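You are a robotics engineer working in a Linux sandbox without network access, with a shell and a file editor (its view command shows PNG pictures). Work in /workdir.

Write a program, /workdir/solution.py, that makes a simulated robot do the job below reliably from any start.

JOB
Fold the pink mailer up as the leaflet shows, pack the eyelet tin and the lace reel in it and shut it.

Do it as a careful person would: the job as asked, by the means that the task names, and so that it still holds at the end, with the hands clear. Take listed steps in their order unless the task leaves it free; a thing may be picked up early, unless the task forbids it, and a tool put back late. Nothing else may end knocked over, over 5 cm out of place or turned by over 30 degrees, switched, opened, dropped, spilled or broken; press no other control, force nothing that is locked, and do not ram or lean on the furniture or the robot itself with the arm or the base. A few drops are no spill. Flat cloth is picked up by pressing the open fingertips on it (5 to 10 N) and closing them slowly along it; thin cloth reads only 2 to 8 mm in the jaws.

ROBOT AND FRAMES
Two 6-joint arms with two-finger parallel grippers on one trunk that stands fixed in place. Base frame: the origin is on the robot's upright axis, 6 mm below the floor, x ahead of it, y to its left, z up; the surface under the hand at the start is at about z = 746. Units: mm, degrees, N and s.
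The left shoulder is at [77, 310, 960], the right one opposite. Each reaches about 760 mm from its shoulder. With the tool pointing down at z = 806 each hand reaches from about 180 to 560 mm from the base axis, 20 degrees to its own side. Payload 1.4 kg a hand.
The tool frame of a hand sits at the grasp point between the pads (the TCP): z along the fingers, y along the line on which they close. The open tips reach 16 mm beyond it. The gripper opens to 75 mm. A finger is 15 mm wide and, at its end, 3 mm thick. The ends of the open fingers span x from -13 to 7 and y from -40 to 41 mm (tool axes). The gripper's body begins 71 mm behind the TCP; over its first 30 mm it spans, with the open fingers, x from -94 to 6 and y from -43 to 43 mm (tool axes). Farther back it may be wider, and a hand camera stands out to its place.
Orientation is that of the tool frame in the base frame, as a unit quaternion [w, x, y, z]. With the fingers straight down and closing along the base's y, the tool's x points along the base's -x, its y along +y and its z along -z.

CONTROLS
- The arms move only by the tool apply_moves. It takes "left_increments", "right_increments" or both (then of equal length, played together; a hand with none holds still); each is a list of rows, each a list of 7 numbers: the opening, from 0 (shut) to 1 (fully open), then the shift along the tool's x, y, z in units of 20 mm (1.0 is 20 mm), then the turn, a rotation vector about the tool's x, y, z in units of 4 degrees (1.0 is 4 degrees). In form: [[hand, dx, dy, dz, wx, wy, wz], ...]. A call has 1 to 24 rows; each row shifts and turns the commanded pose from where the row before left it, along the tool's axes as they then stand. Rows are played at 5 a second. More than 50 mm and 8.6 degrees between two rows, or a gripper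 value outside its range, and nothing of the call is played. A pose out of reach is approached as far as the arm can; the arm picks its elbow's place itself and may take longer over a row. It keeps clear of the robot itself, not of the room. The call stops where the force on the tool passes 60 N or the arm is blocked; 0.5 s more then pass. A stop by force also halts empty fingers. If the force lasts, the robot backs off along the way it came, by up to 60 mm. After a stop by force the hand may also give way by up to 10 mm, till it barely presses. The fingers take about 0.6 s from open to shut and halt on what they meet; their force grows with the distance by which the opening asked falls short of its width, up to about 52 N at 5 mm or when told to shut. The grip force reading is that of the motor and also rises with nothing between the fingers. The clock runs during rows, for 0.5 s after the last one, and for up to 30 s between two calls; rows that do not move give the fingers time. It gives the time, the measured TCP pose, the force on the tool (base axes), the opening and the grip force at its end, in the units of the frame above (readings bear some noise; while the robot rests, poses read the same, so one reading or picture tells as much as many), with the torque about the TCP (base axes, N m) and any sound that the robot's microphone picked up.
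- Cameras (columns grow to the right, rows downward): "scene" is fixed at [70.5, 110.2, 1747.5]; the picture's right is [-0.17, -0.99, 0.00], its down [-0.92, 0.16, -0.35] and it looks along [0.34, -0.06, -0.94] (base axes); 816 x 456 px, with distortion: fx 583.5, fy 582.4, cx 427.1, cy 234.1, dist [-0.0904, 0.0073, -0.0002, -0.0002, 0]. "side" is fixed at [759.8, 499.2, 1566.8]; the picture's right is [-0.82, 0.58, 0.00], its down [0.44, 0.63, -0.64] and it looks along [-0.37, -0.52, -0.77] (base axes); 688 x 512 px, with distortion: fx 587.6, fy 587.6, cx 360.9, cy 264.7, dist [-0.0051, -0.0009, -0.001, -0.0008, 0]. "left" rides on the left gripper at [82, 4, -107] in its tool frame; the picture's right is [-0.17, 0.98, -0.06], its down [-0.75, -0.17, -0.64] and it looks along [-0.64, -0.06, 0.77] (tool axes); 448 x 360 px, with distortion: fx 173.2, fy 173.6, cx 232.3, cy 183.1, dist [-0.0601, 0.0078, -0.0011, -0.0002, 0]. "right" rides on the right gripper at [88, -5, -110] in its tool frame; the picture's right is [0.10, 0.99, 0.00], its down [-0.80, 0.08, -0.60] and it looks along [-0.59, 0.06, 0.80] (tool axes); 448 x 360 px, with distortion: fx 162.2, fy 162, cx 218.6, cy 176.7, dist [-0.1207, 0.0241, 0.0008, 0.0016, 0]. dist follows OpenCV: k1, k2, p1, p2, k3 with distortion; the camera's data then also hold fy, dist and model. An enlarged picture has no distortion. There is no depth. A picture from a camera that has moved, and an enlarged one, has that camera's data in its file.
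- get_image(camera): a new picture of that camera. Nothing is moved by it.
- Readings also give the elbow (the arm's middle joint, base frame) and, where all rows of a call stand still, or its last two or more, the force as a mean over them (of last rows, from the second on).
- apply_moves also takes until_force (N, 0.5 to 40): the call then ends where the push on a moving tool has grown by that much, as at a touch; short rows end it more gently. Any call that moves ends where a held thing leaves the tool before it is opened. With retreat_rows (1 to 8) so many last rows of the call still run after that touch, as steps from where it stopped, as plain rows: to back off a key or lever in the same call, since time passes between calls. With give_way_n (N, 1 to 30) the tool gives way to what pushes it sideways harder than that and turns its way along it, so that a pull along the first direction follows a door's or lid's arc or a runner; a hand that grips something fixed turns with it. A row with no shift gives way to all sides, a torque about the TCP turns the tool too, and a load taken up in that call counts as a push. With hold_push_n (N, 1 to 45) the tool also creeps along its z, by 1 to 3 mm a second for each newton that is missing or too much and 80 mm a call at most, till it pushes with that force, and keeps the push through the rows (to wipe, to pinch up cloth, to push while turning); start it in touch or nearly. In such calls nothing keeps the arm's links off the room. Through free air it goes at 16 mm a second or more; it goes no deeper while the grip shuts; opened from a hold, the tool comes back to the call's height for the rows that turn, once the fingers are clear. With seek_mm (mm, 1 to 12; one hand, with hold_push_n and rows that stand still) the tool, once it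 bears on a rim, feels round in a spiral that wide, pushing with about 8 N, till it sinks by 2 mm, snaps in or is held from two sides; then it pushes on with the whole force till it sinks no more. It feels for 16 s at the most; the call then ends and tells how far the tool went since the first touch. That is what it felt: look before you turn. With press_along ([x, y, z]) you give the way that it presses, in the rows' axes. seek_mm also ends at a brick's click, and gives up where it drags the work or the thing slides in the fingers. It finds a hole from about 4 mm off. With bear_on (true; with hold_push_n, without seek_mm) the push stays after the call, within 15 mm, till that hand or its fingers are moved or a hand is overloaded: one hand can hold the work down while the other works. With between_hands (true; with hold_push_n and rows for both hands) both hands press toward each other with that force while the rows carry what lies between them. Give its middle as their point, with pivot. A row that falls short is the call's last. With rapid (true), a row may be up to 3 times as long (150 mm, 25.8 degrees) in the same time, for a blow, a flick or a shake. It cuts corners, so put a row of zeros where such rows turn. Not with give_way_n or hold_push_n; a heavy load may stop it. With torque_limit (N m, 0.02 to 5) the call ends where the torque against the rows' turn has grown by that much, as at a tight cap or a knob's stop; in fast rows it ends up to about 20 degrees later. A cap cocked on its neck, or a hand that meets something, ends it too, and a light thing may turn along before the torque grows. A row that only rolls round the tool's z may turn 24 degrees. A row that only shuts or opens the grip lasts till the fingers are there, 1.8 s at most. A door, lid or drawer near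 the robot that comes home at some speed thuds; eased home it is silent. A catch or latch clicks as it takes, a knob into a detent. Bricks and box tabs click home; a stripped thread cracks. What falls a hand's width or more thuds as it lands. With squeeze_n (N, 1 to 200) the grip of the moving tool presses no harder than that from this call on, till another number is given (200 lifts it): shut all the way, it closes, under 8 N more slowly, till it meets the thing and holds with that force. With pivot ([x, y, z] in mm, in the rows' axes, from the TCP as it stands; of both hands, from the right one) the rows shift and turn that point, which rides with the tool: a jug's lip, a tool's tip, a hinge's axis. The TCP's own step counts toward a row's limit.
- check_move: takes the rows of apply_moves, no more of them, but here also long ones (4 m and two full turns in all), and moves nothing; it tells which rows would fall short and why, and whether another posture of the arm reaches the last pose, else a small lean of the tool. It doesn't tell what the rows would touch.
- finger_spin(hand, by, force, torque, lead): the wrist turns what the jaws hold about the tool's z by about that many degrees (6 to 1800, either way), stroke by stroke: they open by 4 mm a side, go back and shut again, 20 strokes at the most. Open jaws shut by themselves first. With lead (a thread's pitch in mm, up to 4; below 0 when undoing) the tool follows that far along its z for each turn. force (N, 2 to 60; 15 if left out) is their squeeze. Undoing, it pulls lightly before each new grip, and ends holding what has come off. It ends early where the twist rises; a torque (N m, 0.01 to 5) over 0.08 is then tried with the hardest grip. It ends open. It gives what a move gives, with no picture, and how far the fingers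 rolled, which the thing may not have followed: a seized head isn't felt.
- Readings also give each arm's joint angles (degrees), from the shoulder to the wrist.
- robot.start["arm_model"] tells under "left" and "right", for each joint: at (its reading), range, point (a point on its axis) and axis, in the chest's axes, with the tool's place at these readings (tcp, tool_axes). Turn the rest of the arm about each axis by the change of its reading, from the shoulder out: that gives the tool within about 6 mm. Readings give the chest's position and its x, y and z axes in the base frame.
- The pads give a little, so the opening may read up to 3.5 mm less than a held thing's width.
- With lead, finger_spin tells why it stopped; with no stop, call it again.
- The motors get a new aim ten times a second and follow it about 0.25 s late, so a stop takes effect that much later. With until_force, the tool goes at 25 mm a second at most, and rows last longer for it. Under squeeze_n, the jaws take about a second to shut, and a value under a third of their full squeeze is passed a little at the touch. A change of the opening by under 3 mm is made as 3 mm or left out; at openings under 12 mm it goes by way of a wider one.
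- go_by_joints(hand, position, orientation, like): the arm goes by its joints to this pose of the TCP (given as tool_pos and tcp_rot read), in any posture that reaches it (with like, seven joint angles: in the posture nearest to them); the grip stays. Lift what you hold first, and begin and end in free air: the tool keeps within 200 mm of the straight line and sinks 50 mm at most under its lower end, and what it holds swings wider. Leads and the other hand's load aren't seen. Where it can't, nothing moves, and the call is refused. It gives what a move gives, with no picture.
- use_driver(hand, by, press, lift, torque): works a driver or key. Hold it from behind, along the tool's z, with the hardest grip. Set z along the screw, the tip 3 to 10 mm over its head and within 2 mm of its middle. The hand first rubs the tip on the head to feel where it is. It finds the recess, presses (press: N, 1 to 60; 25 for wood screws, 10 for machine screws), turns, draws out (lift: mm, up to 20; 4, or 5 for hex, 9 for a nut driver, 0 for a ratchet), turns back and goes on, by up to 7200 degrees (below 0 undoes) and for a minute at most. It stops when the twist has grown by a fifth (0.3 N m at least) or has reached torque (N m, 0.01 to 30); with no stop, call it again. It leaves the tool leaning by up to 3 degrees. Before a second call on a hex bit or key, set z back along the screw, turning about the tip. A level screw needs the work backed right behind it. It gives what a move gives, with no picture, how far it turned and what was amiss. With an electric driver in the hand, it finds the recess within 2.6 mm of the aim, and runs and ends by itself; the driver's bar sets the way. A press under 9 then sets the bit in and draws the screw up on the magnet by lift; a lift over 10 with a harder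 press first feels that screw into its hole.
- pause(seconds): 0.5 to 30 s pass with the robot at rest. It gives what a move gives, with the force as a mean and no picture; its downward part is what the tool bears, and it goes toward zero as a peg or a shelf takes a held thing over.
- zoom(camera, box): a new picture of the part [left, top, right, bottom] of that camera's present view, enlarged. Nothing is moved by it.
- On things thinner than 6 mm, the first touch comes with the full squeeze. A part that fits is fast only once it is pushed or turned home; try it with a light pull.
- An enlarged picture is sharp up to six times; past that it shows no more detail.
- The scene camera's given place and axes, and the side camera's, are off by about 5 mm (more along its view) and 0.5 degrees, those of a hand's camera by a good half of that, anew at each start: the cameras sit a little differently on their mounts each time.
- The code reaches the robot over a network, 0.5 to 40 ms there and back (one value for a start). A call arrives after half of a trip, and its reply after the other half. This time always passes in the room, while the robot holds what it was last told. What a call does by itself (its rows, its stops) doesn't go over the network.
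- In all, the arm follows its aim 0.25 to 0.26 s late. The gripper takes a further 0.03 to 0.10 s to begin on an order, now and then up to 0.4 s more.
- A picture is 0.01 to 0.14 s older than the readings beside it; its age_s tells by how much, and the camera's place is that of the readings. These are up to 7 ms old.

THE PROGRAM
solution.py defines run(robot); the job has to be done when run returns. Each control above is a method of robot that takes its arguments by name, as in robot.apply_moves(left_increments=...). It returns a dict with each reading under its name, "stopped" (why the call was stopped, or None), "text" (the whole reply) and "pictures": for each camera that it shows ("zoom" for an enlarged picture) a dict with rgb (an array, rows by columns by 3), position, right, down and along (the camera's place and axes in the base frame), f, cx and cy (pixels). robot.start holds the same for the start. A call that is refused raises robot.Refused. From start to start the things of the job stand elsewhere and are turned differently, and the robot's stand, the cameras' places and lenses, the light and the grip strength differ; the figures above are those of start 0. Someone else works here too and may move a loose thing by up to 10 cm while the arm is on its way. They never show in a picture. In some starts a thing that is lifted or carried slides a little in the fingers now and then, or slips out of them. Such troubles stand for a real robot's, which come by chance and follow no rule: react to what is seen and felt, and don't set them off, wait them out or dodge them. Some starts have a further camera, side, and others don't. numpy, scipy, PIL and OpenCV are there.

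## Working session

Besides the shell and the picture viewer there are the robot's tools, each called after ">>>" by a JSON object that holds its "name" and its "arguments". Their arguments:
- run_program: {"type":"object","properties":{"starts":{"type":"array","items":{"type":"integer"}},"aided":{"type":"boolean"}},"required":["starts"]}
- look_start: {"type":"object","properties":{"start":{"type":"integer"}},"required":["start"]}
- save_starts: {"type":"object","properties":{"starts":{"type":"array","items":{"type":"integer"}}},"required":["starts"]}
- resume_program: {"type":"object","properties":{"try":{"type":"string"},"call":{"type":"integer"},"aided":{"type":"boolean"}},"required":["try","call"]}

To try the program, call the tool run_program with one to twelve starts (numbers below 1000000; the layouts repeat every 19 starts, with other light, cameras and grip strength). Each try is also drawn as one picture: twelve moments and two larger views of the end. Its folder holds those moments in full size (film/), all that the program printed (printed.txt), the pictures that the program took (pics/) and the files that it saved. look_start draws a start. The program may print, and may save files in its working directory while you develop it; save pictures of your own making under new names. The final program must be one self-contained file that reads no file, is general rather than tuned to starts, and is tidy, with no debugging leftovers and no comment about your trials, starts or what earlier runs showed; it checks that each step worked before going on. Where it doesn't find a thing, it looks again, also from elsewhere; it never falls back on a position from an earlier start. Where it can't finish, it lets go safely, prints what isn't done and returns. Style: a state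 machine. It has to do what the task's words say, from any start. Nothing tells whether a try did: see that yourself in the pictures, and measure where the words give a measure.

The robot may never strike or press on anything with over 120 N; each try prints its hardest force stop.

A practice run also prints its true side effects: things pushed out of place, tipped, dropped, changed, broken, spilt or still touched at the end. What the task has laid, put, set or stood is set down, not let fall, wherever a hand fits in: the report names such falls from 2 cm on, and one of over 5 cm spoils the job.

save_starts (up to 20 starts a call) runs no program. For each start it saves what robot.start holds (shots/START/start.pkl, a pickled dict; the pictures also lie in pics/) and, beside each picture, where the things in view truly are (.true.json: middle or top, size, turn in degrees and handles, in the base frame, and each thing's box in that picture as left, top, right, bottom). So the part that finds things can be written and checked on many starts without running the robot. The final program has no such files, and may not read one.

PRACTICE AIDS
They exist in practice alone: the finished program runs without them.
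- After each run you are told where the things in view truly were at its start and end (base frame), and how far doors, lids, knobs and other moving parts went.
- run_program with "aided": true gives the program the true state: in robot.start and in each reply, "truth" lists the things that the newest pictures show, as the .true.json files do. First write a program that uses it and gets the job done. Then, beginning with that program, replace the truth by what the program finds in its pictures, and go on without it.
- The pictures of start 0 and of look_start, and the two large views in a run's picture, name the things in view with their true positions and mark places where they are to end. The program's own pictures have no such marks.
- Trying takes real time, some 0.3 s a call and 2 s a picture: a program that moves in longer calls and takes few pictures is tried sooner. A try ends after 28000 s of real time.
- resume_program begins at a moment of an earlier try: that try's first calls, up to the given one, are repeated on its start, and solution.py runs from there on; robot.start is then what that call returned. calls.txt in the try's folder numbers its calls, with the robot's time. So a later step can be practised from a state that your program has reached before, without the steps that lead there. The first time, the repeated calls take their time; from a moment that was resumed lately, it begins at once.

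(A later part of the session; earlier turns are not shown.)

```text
truly, at the start (base frame, mm): pink mailer middle [290.0, 125.0, 746.0], turned -91.0 degrees; eyelet tin middle [420.0, -139.0, 753.0], turned 141.0 degrees; pink mailer inside top [294.0, 125.0, 748.0], turned -91.0 degrees; lace reel middle [412.0, 330.0, 754.0], turned 23.0 degrees; pink mailer right wall top middle [287.0, -18.0, 746.0], turned to -0.0 degrees (shut 90.0, open 0.0); pink mailer right inner wall middle [286.0, -51.0, 746.0], turned to -0.0 degrees (shut 90.0, open 0.0); pink mailer right outer wall middle [287.0, 16.0, 746.0], turned to -0.0 degrees (shut 90.0, open 0.0); pink mailer left outer wall middle [293.0, 234.0, 746.0], turned to -0.0 degrees (shut 90.0, open 0.0); pink mailer left wall top middle [293.0, 267.0, 746.0], turned to -0.0 degrees (shut 90.0, open 0.0); pink mailer left inner wall middle [294.0, 300.0, 746.0], turned to -0.0 degrees (shut 90.0, open 0.0); pink mailer left back ear middle [370.0, 219.0, 746.0], turned to 0.0 degrees (shut 90.0, open 0.0); pink mailer right front ear middle [210.0, 30.0, 746.0], turned to -0.0 degrees (shut 90.0, open 0.0); pink mailer left front ear middle [214.0, 223.0, 746.0], turned to -0.0 degrees (shut 90.0, open 0.0); pink mailer right back ear middle [366.0, 27.0, 746.0], turned to 0.0 degrees (shut 90.0, open 0.0); pink mailer back wall middle [370.0, 123.0, 746.0], turned to -0.0 degrees (shut 90.0, open 0.0); pink mailer left lid wing middle [449.0, 210.0, 746.0], turned to 0.0 degrees (shut 90.0, open 0.0)
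truly, at the end (base frame, mm): pink mailer middle [373.0, -25.0, 746.0], turned -92.0 degrees; eyelet tin middle [374.0, -57.0, 756.0], turned 178.0 degrees; lace reel middle [374.0, 4.0, 757.0], turned 22.0 degrees; yellow baby t-shirt middle [426.0, -325.0, 765.0], its own corners (two of the hem, then the upper outer ends) [[384.0, -416.0, 746.0], [429.0, -390.0, 765.0], [534.0, -383.0, 747.0], [369.0, -243.0, 746.0]], the middle of its top edge [516.0, -335.0, 752.0], 26% lying open; pink mailer left wall top middle [375.0, 50.0, 807.0], turned to 94.8 degrees (shut 90.0, open 0.0); pink mailer right wall top middle [371.0, -100.0, 807.0], turned to 86.5 degrees (shut 90.0, open 0.0); pink mailer left outer wall middle [375.0, 53.0, 777.0], turned to 89.6 degrees (shut 90.0, open 0.0); pink mailer left back ear middle [402.0, 49.0, 775.0], turned to 89.4 degrees (shut 90.0, open 0.0); pink mailer right outer wall middle [371.0, -104.0, 777.0], turned to 89.6 degrees (shut 90.0, open 0.0); pink mailer left inner wall middle [375.0, 46.0, 777.0], turned to 84.5 degrees (shut 90.0, open 0.0); pink mailer right back ear middle [398.0, -101.0, 775.0], turned to 89.4 degrees (shut 90.0, open 0.0); pink mailer left lid wing middle [374.0, 40.0, 787.0], turned to 95.7 degrees (shut 90.0, open 0.0); pink mailer left front ear middle [347.0, 51.0, 775.0], turned to 89.4 degrees (shut 90.0, open 0.0); pink mailer right inner wall middle [371.0, -97.0, 778.0], turned to 92.8 degrees (shut 90.0, open 0.0); pink mailer right lid wing middle [371.0, -90.0, 787.0], turned to 95.0 degrees (shut 90.0, open 0.0); pink mailer right front ear middle [343.0, -100.0, 775.0], turned to 89.4 degrees (shut 90.0, open 0.0)
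truly, parts that move: pink mailer right wall top turns from 90 (shut) to 0 (open) degrees: -0 at the start, -0 to 99 on the way, 86.5 at the end; pink mailer right inner wall turns from 90 (shut) to 0 (open) degrees: -0 at the start, -0 to 110.3 on the way, 92.8 at the end; pink mailer right outer wall turns from 90 (shut) to 0 (open) degrees: -0 at the start, -0 to 90.7 on the way, 89.6 at the end; pink mailer left outer wall turns from 90 (shut) to 0 (open) degrees: -0 at the start, -0 to 90.9 on the way, 89.6 at the end; pink mailer left wall top turns from 90 (shut) to 0 (open) degrees: -0 at the start, -0 to 95.1 on the way, 94.8 at the end; pink mailer left inner wall turns from 90 (shut) to 0 (open) degrees: -0 at the start, -0 to 109.6 on the way, 84.5 at the end; pink mailer left back ear turns from 90 (shut) to 0 (open) degrees: 0 at the start, 0 to 172 on the way, 89.4 at the end; pink mailer right front ear turns from 90 (shut) to 0 (open) degrees: -0 at the start, -12 to 172 on the way, 89.4 at the end
left: [] front=89 back=91 lid=86 flap=93 lfe=89 lbe=89 lw=96 lo=90 lt=95 li=84 rfe=89 rbe=89 rw=95 ro=90 rt=86 ri=93

start 261: the program ran to its end; ended at 1037 s after 503 calls; force stops 0; side effects: none; picture: runs/141_start261/film.png
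truly, at the start (base frame, mm): pink mailer middle [324.0, 67.0, 738.0], turned -96.0 degrees; eyelet tin middle [473.0, -219.0, 746.0], turned -71.0 degrees; pink mailer inside top [328.0, 66.0, 740.0], turned -96.0 degrees; lace reel middle [494.0, 256.0, 745.0], turned 87.0 degrees; yellow baby t-shirt middle [420.0, -442.0, 758.0], its own corners (two of the hem, then the upper outer ends) [[376.0, -532.0, 738.0], [422.0, -508.0, 759.0], [527.0, -502.0, 740.0], [366.0, -359.0, 738.0]], the middle of its top edge [511.0, -454.0, 745.0], 26% lying open; spacer strip middle [173.0, 475.0, 749.0], turned 4.0 degrees; board rest middle [184.0, 506.0, 742.0], turned 24.0 degrees; spacer strip middle [156.0, 511.0, 749.0], turned 3.0 degrees; book back board middle [307.0, 529.0, 760.0], turned -79.0 degrees; spacer strip middle [184.0, 404.0, 747.0], turned 11.0 degrees; spacer strip middle [137.0, 574.0, 749.0], turned 6.0 degrees; spacer strip middle [146.0, 598.0, 749.0], turned 11.0 degrees; thumb nut middle [389.0, 450.0, 743.0], turned 114.0 degrees; book page middle [230.0, 313.0, 750.0], turned -87.0 degrees; thumb nut middle [391.0, 406.0, 743.0], turned 110.0 degrees; board rest middle [277.0, 315.0, 742.0], turned -87.0 degrees
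truly, at the end (base frame, mm): pink mailer middle [407.0, -45.0, 738.0], turned -91.0 degrees; eyelet tin middle [409.0, -75.0, 749.0], turned 0.0 degrees; pink mailer inside top [411.0, -45.0, 740.0], turned -91.0 degrees; lace reel middle [410.0, -20.0, 748.0], turned 80.0 degrees; pink mailer left wall top middle [409.0, 31.0, 799.0], turned to 94.1 degrees (shut 90.0, open 0.0); pink mailer right wall top middle [406.0, -120.0, 799.0], turned to 88.8 degrees (shut 90.0, open 0.0); pink mailer left outer wall middle [409.0, 34.0, 769.0], turned to 89.6 degrees (shut 90.0, open 0.0); yellow baby t-shirt middle [420.0, -442.0, 758.0], its own corners (two of the hem, then the upper outer ends) [[376.0, -532.0, 738.0], [422.0, -508.0, 759.0], [527.0, -502.0, 740.0], [366.0, -359.0, 738.0]], the middle of its top edge [511.0, -454.0, 745.0], 26% lying open; pink mailer left back ear middle [436.0, 30.0, 767.0], turned to 90.0 degrees (shut 90.0, open 0.0); pink mailer right outer wall middle [406.0, -123.0, 769.0], turned to 89.5 degrees (shut 90.0, open 0.0); pink mailer right back ear middle [433.0, -120.0, 767.0], turned to 89.4 degrees (shut 90.0, open 0.0); pink mailer left inner wall middle [409.0, 27.0, 769.0], turned to 85.2 degrees (shut 90.0, open 0.0); pink mailer left lid wing middle [410.0, 20.0, 775.0], turned to 95.5 degrees (shut 90.0, open 0.0); pink mailer left front ear middle [381.0, 31.0, 768.0], turned to 90.0 degrees (shut 90.0, open 0.0); pink mailer right inner wall middle [406.0, -116.0, 770.0], turned to 90.5 degrees (shut 90.0, open 0.0); pink mailer right lid wing middle [408.0, -110.0, 775.0], turned to 95.6 degrees (shut 90.0, open 0.0)
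truly, parts that move: pink mailer left inner wall turns from 90 (shut) to 0 (open) degrees: -0 at the start, -0 to 109.5 on the way, 85.2 at the end; pink mailer left wall top turns from 90 (shut) to 0 (open) degrees: -0 at the start, -0 to 94.2 on the way, 94.1 at the end; pink mailer left outer wall turns from 90 (shut) to 0 (open) degrees: -0 at the start, -0.6 to 91.1 on the way, 89.6 at the end; pink mailer left back ear turns from 90 (shut) to 0 (open) degrees: 0 at the start, 0 to 172 on the way, 90 at the end; pink mailer left front ear turns from 90 (shut) to 0 (open) degrees: -0 at the start, -13.2 to 172 on the way, 90 at the end; pink mailer left lid wing turns from 90 (shut) to 0 (open) degrees: 0 at the start, -1.5 to 166.7 on the way, 95.5 at the end; pink mailer back wall turns from 90 (shut) to 0 (open) degrees: -0 at the start, -0.3 to 91.3 on the way, 91.2 at the end; pink mailer lid turns from 90 (shut) to 0 (open) degrees: -0 at the start, -4.1 to 91.5 on the way, 91.5 at the end
left: [] front=89 back=91 lid=92 flap=88 lfe=90 lbe=90 lw=96 lo=90 lt=94 li=85 rfe=89 rbe=89 rw=96 ro=90 rt=89 ri=90

start 262: the program ran to its end; ended at 1335 s after 655 calls; force stops 0; side effects: flip rest was pushed out of place; picture: runs/141_start262/film.png
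truly, at the start (base frame, mm): pink mailer middle [438.0, 26.0, 746.0], turned -141.0 degrees; eyelet tin middle [664.0, 92.0, 753.0], turned -6.0 degrees; pink mailer inside top [440.0, 23.0, 748.0], turned -141.0 degrees; lace reel middle [388.0, -167.0, 753.0], turned 140.0 degrees; pink mailer right inner wall middle [301.0, -85.0, 746.0], turned to -0.0 degrees (shut 90.0, open 0.0); pink mailer right wall top middle [327.0, -64.0, 746.0], turned to -0.0 degrees (shut 90.0, open 0.0); pink mailer right outer wall middle [353.0, -43.0, 746.0], turned to -0.0 degrees (shut 90.0, open 0.0); pink mailer right back ear middle [412.0, -95.0, 746.0], turned to 0.0 degrees (shut 90.0, open 0.0); pink mailer front wall middle [388.0, 88.0, 746.0], turned to 0.0 degrees (shut 90.0, open 0.0); pink mailer right front ear middle [314.0, 26.0, 746.0], turned to -0.0 degrees (shut 90.0, open 0.0); pink mailer right lid wing middle [468.0, -152.0, 746.0], turned to 0.0 degrees (shut 90.0, open 0.0); book page middle [408.0, 289.0, 758.0], turned -114.0 degrees; pink mailer left front ear middle [463.0, 148.0, 746.0], turned to -0.0 degrees (shut 90.0, open 0.0); board rest middle [450.0, 271.0, 749.0], turned -114.0 degrees; book page middle [491.0, 252.0, 758.0], turned -114.0 degrees; pink mailer back wall middle [488.0, -36.0, 746.0], turned to -0.0 degrees (shut 90.0, open 0.0)
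truly, at the end (base frame, mm): pink mailer middle [382.0, -22.0, 746.0], turned -100.0 degrees; eyelet tin middle [389.0, 6.0, 756.0], turned -14.0 degrees; pink mailer inside top [386.0, -23.0, 748.0], turned -100.0 degrees; lace reel middle [383.0, -51.0, 756.0], turned 101.0 degrees; book page middle [408.0, 249.0, 758.0], turned -151.0 degrees; board rest middle [386.0, 290.0, 749.0], turned -151.0 degrees; book page middle [363.0, 325.0, 758.0], turned -149.0 degrees; pink mailer left wall top middle [395.0, 52.0, 807.0], turned to 93.8 degrees (shut 90.0, open 0.0); pink mailer right wall top middle [369.0, -96.0, 807.0], turned to 87.9 degrees (shut 90.0, open 0.0); pink mailer left outer wall middle [396.0, 55.0, 777.0], turned to 89.6 degrees (shut 90.0, open 0.0); pink mailer right back ear middle [395.0, -101.0, 775.0], turned to 89.5 degrees (shut 90.0, open 0.0); pink mailer left front ear middle [367.0, 57.0, 775.0], turned to 90.0 degrees (shut 90.0, open 0.0); pink mailer right outer wall middle [368.0, -99.0, 777.0], turned to 89.5 degrees (shut 90.0, open 0.0); pink mailer left inner wall middle [394.0, 48.0, 777.0], turned to 85.6 degrees (shut 90.0, open 0.0); pink mailer left back ear middle [422.0, 47.0, 775.0], turned to 89.9 degrees (shut 90.0, open 0.0); pink mailer left lid wing middle [395.0, 41.0, 783.0], turned to 96.2 degrees (shut 90.0, open 0.0)
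truly, parts that move: pink mailer right inner wall turns from 90 (shut) to 0 (open) degrees: -0 at the start, -0 to 109.2 on the way, 91.5 at the end; pink mailer right wall top turns from 90 (shut) to 0 (open) degrees: -0 at the start, -0.1 to 98.8 on the way, 87.9 at the end; pink mailer right outer wall turns from 90 (shut) to 0 (open) degrees: -0 at the start, -0 to 90.7 on the way, 89.5 at the end; pink mailer right back ear turns from 90 (shut) to 0 (open) degrees: 0 at the start, 0 to 172 on the way, 89.5 at the end; pink mailer front wall turns from 90 (shut) to 0 (open) degrees: 0 at the start, 0 to 142.7 on the way, 89.2 at the end; pink mailer right front ear turns from 90 (shut) to 0 (open) degrees: -0 at the start, -17.8 to 172 on the way, 89.5 at the end; pink mailer right lid wing turns from 90 (shut) to 0 (open) degrees: 0 at the start, -1 to 164.1 on the way, 94.9 at the end; pink mailer left front ear turns from 90 (shut) to 0 (open) degrees: -0 at the start, -17.8 to 172 on the way, 90 at the end
left: [] front=89 back=91 lid=92 flap=88 lfe=90 lbe=90 lw=96 lo=90 lt=94 li=86 rfe=90 rbe=90 rw=95 ro=90 rt=88 ri=92

start 263: the program ran to its end; ended at 1069 s after 522 calls; force stops 0; side effects: none; picture: runs/141_start263/film.png
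truly, at the start (base frame, mm): pink mailer middle [435.0, -28.0, 736.0], turned -73.0 degrees; eyelet tin middle [622.0, 224.0, 742.0], turned -160.0 degrees; pink mailer inside top [439.0, -27.0, 737.0], turned -73.0 degrees; lace reel middle [619.0, -188.0, 744.0], turned 49.0 degrees; spacer strip middle [294.0, 517.0, 746.0], turned 0.0 degrees; spacer strip middle [298.0, 478.0, 746.0], turned 11.0 degrees; spacer strip middle [303.0, 453.0, 746.0], turned 18.0 degrees; board rest middle [281.0, 533.0, 739.0], turned 11.0 degrees; spacer strip middle [272.0, 580.0, 746.0], turned 11.0 degrees; book back board middle [424.0, 560.0, 758.0], turned -79.0 degrees; spacer strip middle [264.0, 627.0, 746.0], turned 11.0 degrees; thumb nut middle [444.0, 424.0, 740.0], turned 156.0 degrees; book page middle [301.0, 338.0, 748.0], turned -135.0 degrees; thumb nut middle [507.0, 417.0, 740.0], turned 72.0 degrees; board rest middle [334.0, 304.0, 739.0], turned -135.0 degrees; yellow baby t-shirt middle [528.0, -412.0, 755.0], its own corners (two of the hem, then the upper outer ends) [[483.0, -501.0, 736.0], [529.0, -478.0, 756.0], [634.0, -473.0, 737.0], [474.0, -328.0, 735.0]], the middle of its top edge [618.0, -425.0, 742.0], 26% lying open
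truly, at the end (base frame, mm): pink mailer middle [383.0, -28.0, 736.0], turned -97.0 degrees; eyelet tin middle [388.0, 2.0, 745.0], turned 170.0 degrees; pink mailer inside top [386.0, -28.0, 737.0], turned -97.0 degrees; book page middle [367.0, 270.0, 748.0], turned -135.0 degrees; board rest middle [334.0, 304.0, 739.0], turned -135.0 degrees; pink mailer right wall top middle [374.0, -102.0, 797.0], turned to 89.3 degrees (shut 90.0, open 0.0); pink mailer left wall top middle [391.0, 47.0, 797.0], turned to 87.4 degrees (shut 90.0, open 0.0); pink mailer right back ear middle [400.0, -105.0, 764.0], turned to 89.4 degrees (shut 90.0, open 0.0); pink mailer right outer wall middle [373.0, -106.0, 766.0], turned to 89.5 degrees (shut 90.0, open 0.0); pink mailer right inner wall middle [374.0, -98.0, 767.0], turned to 90.0 degrees (shut 90.0, open 0.0); pink mailer left outer wall middle [392.0, 50.0, 766.0], turned to 89.6 degrees (shut 90.0, open 0.0); pink mailer right lid wing middle [376.0, -92.0, 772.0], turned to 95.4 degrees (shut 90.0, open 0.0); pink mailer left back ear middle [418.0, 44.0, 764.0], turned to 90.0 degrees (shut 90.0, open 0.0); pink mailer left inner wall middle [391.0, 43.0, 767.0], turned to 91.9 degrees (shut 90.0, open 0.0); pink mailer left front ear middle [364.0, 50.0, 765.0], turned to 90.0 degrees (shut 90.0, open 0.0); pink mailer left lid wing middle [392.0, 37.0, 772.0], turned to 95.6 degrees (shut 90.0, open 0.0)
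truly, parts that move: pink mailer left inner wall turns from 90 (shut) to 0 (open) degrees: -0 at the start, -0 to 108.9 on the way, 91.9 at the end; pink mailer left wall top turns from 90 (shut) to 0 (open) degrees: -0 at the start, -0.1 to 92.2 on the way, 87.4 at the end; pink mailer left outer wall turns from 90 (shut) to 0 (open) degrees: -0 at the start, -0 to 91 on the way, 89.6 at the end; pink mailer left back ear turns from 90 (shut) to 0 (open) degrees: 0 at the start, 0 to 172 on the way, 90 at the end; pink mailer left front ear turns from 90 (shut) to 0 (open) degrees: -0 at the start, -8.4 to 172 on the way, 90 at the end; pink mailer left lid wing turns from 90 (shut) to 0 (open) degrees: 0 at the start, -1.1 to 165.9 on the way, 95.6 at the end; pink mailer back wall turns from 90 (shut) to 0 (open) degrees: -0 at the start, -0 to 91.3 on the way, 91.2 at the end; pink mailer front wall turns from 90 (shut) to 0 (open) degrees: 0 at the start, 0 to 138.9 on the way, 89.2 at the end
left: [] front=89 back=91 lid=92 flap=88 lfe=90 lbe=90 lw=96 lo=90 lt=87 li=92 rfe=89 rbe=89 rw=95 ro=90 rt=89 ri=90
```

```bash
cd /workdir && cp v/solution_133.py solution.py; r=$(ls -d runs/1* | tail -1 | sed 's/_.*//'); for d in ${r}_start*; do echo "${d#runs/} hold: $(grep 'LAND . 54 -1 ' $d/log.txt | sed -E 's/LAND . 54 -1 //; s/true //' | tr '\n' ' ') tab: $(grep 'LAND . 24 -1 ' $d/log.txt | sed -E 's/.*true //' | tr '\n' ' ')"; grep -E '^[a-z ]+: |^Not done|no click' $d/log.txt | cut -c1-120; done
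```

```text
141_start252 hold: [75.9 62.1] 76.3 [76.1 62.1] 76.4  tab: 75.5 -75.3 
141_start253 hold: [73.1 63.4] 73.8 [74.6 62.4] 74.5  tab: -74.3 77.5 
press the left tab home: the right fingers missed the card
pack the lace reel: the lace reel is not where it lay
141_start254 hold: [73.4 62.8] 75.0 [74.9 61.7] 76.0  tab: 79.4 -72.5 
141_start255 hold: [74.1 62.4] 72.7 [75.6 61.9] 74.3  tab: 73.4 -77.2 
141_start256 hold: [74.4 61.5] 74.1 [74.5 61.2] 72.9  tab: 72.8 -75.9 
move the eyelet tin aside: the eyelet tin is not where it lay
141_start257 hold: [75.1 62.7] 74.5 [74.2 62.7] 74.1  tab: 71.9 -76.1 
141_start258 hold: [73.7 63.4] 73.7 [73.5 63.5] 73.5  tab: 74.3 -74.2 
141_start259 hold: [74.7 63.6] 72.7 [74.6 63.3] 73.4  tab: 78.1 -76.6 
141_start260 hold: [74.  63.2] 75.2 [74.6 62.5] 75.3  tab: 77.3 -74.3 
141_start261 hold: [74.5 63.1] 73.8 [74.5 62.3] 74.7  tab: 76.5 -73.7 
141_start262 hold: [75.  62.7] 76.4 [75.3 61.7] 76.6  tab: 74.8 -74.2 
141_start263 hold: [74.9 64.4] 75.0 [75.8 64.2] 75.2  tab: 73.8 -73.8 
```

```bash
cd /workdir; cmp solution.py v/solution_133.py && echo same133; wc -l src/*.py solution.py; diff -r v/src133 src | head -300
```

```text
same133
   139 src/a_kin.py
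    64 src/b_card.py
   142 src/c_see.py
   152 src/c_tfit.py
   114 src/c_utable.py
   236 src/d_arm.py
    77 src/e_cal.py
   168 src/g_job.py
   570 src/h_fold.py
   445 src/i_room.py
   162 src/j_lid.py
   175 src/z_run.py
  2433 solution.py
  4877 total
diff -r v/src133/a_kin.py src/a_kin.py
114a115
> FINGER_BALLS = 6
diff -r v/src133/h_fold.py src/h_fold.py
273,277c273,279
<     """Holds the mailer down by its front wall, and that just short of upright, where the side walls pass it."""
<     hinge = Hinge((-49, 48 * arm.sign), (-1, 0), 61.5)
<     above = hinge.place(job.angles['front'], 110)
<     arm.to(above, along(arm, 36), TIP, 46, pace=40)
<     arm.to(hinge.place(job.angles['front'], 45) - 8 * arm.sign * EY - 4 * EZ, pace=15)
---
>     """Holds the mailer down by its front wall, and that just short of upright, where the side walls pass it.
> 
>     The hand comes leaning back where the creased tuck flap hangs over the tray.
>     """
>     hinge, back = Hinge((-49, 48 * arm.sign), (-1, 0), 61.5), 12 * (job.angles['flap'] > 25)
>     arm.to(hinge.place(job.angles['front'], 110) - back * EX, along(arm, 36, back), TIP, 46 - back, pace=40)
>     arm.to(hinge.place(job.angles['front'], 45) - 8 * arm.sign * EY - 4 * EZ, along(arm, 36, back / 3), pace=15)
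529,534c531,535
<     """Sets both fingertips on the top of a side wall, a little aside after a failure, and presses."""
<     s, y = arm.sign, (75, 77, 73)[job.failures % 3]
<     aim = y - 1
<     for _ in range(5):
<         arm.to((-11, aim * s, 70), rows=2)
<         arm.to((-11, aim * s, 61), force=-EZ, pace=3)
---
>     """Sets both fingertips on the top of a side wall, a little aside after a failure, and presses.
> 
>     They come down by short steps, each of which makes up for the lag after the one before.
>     """
>     def check(least_height):
536,543c537,545
<         miss = arm.place()[1] * s - y
<         if abs(miss) < 1.6:
<             break
<         aim -= 0.7 * miss
<     arm.to(force=(0, -s, -force), rows=int(force / 3))
<     job.body.play()
<     if arm.place()[2] < 42:
<         arm.to(arm.place() + (0, 15 * s, 10), rows=2)
---
>         if arm.place()[2] < least_height:
>             arm.to(arm.place() + (0, 8 * s, 20), rows=2)
>             job.body.play()
>             raise Trouble(f'the {arm.hand} fingers slipped off the side wall')
> 
>     s, lag = arm.sign, 0
>     top = vec(-12, s * (75, 73.5, 76.5)[job.failures % 3], 61)
>     for out, height in ((5, 22), (0, 14), (0, 7)):
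>         arm.to(top + lag + (0, s * out, height), pace=8)
545c547,551
<         raise Trouble(f'the {arm.hand} fingers slipped off the side wall')
---
>         lag = arm.lag()
>     arm.to(top + lag, force=-EZ, pace=3)
>     check(54)
>     arm.to(top + lag / 2, force=(0, -s, -force), rows=int(force / 3))
>     check(42)
555c561
<     arm.to((-11, 80 * arm.sign, 80), along(arm, 3))
---
>     arm.to((-11, 92 * arm.sign, 88), along(arm, 3))
diff -r v/src133/i_room.py src/i_room.py
81c81,82
<             margins += [2 * room + 4, q[2] - LEAST_ELBOW, (self.table.gaps(middles) - radii).min() + 12,
---
>             fingers, others = np.split(self.table.gaps(middles) - radii, [FINGER_BALLS])
>             margins += [2 * room + 4, q[2] - LEAST_ELBOW, fingers.min() + 12, others.min() + 2,
210c211,212
<         return [(hand, None) for hand in HANDS if job.angles['lid'] < 25 and not 20 < job.angles[hand + ' outer'] < 80]
---
>         open_above = job.angles['lid'] + job.angles['flap'] / 5 < 25
>         return [(hand, None) for hand in HANDS if open_above and not 20 < job.angles[hand + ' outer'] < 80]
diff -r v/src133/j_lid.py src/j_lid.py
35,36c35,36
<     """Holds the tray down by the top of a side wall, clear of the lid's way."""
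<     arm.to((-11, 110 * arm.sign, 95), along(arm, 70), CORNER, 54, pace=40)
---
>     """Holds the tray down by the top of a side wall. The rear finger keeps farther out, clear of the wing's way."""
>     arm.to((-11, 110 * arm.sign, 95), turn(4 * arm.sign * EZ) @ along(arm, 70), CORNER, 54, pace=40)
diff -r v/src133/z_run.py src/z_run.py
122a123
>     pressing = [arm for arm in arms if arm.grip > 0 and arm.force[2] < -11]
131c132
<                 arm.to(point=TIP, grip=74 if arm.holds(5, 76) else 30, rows=4)
---
>                 arm.to(point=TIP, grip=arm.grip if arm in pressing else 74 if arm.holds(5, 76) else 30, rows=4)
132a134
>                     arm.by(14 * (arm in pressing) * EZ, pace=5)
```

```bash
cd /workdir; python3 tools/sum.py 141_start262 | fold -w 230 | head -80; ls runs/141_start262 runs/141_start262/film
```

```text
## 141_start262 left: [] front=89 back=91 lid=92 flap=88 lfe=90 lbe=90 lw=96 lo=90 lt=94 li=86 rfe=90 rbe=90 rw=95 ro=90 rt=88 ri=92
0 find blank (428,37,-51) reel 0.91 [379 -157] -2 tin 0.77 [653 104] -2; 58 move lace reel aside | R h28 l30 w46 a0 to [500 -290] 8 (428,37,-51) reel 0.88 [500 -290] 1 err [0 -4]; 69 move eyelet tin aside | L h-17 l38 w40 a10 to [
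630 210] 3 m=1 (428,37,-51); 80 fold a first ear | ((R,(40,65),25,0),60) (395,77,-50) lbe=-2 rbe=2; 91 fold a first ear | ((R,(40,65),25,0),0) (395,77,-50) lbe=-3 rbe=106 | (340,-50,0) m=-3; 110 shift | (R,0) (342,-50,0) rfe=6 rbe
=96 | (340,10,-25) m=1; 119 calibrate anew (342,-50,0) | (340,10,-25) m=2; 174 shift | (R,0) (340,7,-25) | (340,10,-25) m=2; 182 fold L back ear (343,9,-25) lbe=109 | (340,30,-35) m=8; 199 shift | (R,0) (342,28,-35); 207 calibrate
 anew (342,29,-35); 262 raise back (343,29,-35) back=22; 275 raise back (342,28,-36) back=38 flap=8 TRUE flap=-0; 288 lift front (352,24,-35) base=0 front=45 back=40 TRUE flap=-0; 300 steady back (352,24,-35) back=41 TRUE flap=-0 
| (400,-50,0) m=-3; 313 shift | (L,15) (397,-48,0) lbe=91 | (400,-50,0) m=-3; 321 stand front up (397,-49,0) front=84 rfe=-4 TRUE lw=1 | (430,-30,0); 337 shift | (L,None) (427,-31,0); 346 fold R front ear (424,-29,0) rfe=103; 365 
fold L front ear (424,-30,-0) lfe=103; 385 raise L outer (422,-35,-1) lo=51 lt=53 li=0 | (440,-110,-20); 402 shift | (R,None) (439,-108,-20); 411 lock L inner (434,-106,-17) back=90 TRUE rbe=75 rw=0 (436,-99,-20) back=80 lo=90 lt=
96 li=7 rbe=84 | (440,-30,5); 434 shift | (L,None) (437,-35,5); 443 press L tab home (435,-32,6) back=89 TRUE rbe=74 [click] (434,-32,6) back=89 li=13; 465 raise R outer (433,-25,6) lt=90 rbe=96 ro=51 rt=57 ri=4; 482 lock R inner 
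[click] (428,-17,4) back=88 ro=87 rt=96 ri=8 TRUE lw=0; 497 press R tab home (428,-17,4) back=89; 512 pack eyelet tin | L h3 l35 w42 a0 (428,-18,4); 526 pack lace reel | R h-2 l35 w46 a0 reel 0.95 [496 -287] -1 err [-4 -1] (427,-1
8,4) | (380,-10,0) m=9; 540 shift | (L,None) (378,-10,0); 549 fold L wing (379,-9,0) lw=96 TRUE rw=-1; 568 fold R wing (379,-9,0) rw=101; 588 crease tuck flap (380,-10,0) flap=49 | (380,-10,-10); 607 shift | (L,None) (376,-6,-10);
 616 shut lid (372,-11,-10) lid=85 flap=107; 647 press lid home (372,-11,-10) lid=85; 655 end
runs/141_start262:
calls.txt
film
film.png
log.txt
look_058.pkl
look_069.pkl
look_080.pkl
look_091.pkl
look_110.pkl
look_119.pkl
look_174.pkl
look_182.pkl
look_199.pkl
look_207.pkl
look_262.pkl
look_275.pkl
look_288.pkl
look_300.pkl
look_313.pkl
look_321.pkl
look_337.pkl
look_346.pkl
look_365.pkl
look_385.pkl
look_402.pkl
look_411.pkl
look_418.pkl
look_434.pkl
look_443.pkl
look_450.pkl
look_465.pkl
look_482.pkl
look_497.pkl
look_512.pkl
look_526.pkl
look_540.pkl
look_549.pkl
look_568.pkl
look_588.pkl
look_607.pkl
look_616.pkl
look_647.pkl
look_655.pkl
mark_000.pkl
mark_058.pkl
mark_069.pkl
mark_080.pkl
mark_091.pkl
mark_110.pkl
mark_119.pkl
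mark_174.pkl
mark_182.pkl
mark_199.pkl
mark_207.pkl
mark_262.pkl
mark_275.pkl
mark_288.pkl
mark_300.pkl
mark_313.pkl
mark_321.pkl
mark_337.pkl
mark_346.pkl
mark_365.pkl
mark_385.pkl
mark_402.pkl
mark_411.pkl
mark_434.pkl
mark_443.pkl
mark_465.pkl
mark_482.pkl
mark_497.pkl
mark_512.pkl
mark_526.pkl
mark_540.pkl
mark_549.pkl
mark_568.pkl
mark_588.pkl
mark_607.pkl
mark_616.pkl
mark_647.pkl
mark_655.pkl
pics
printed.txt
solution.py

runs/141_start262/film:
00_0s.png
01_35s.png
02_79s.png
03_139s.png
04_213s.png
05_308s.png
06_438s.png
07_609s.png
08_850s.png
09_998s.png
10_1169s.png
11_1335s.png
```

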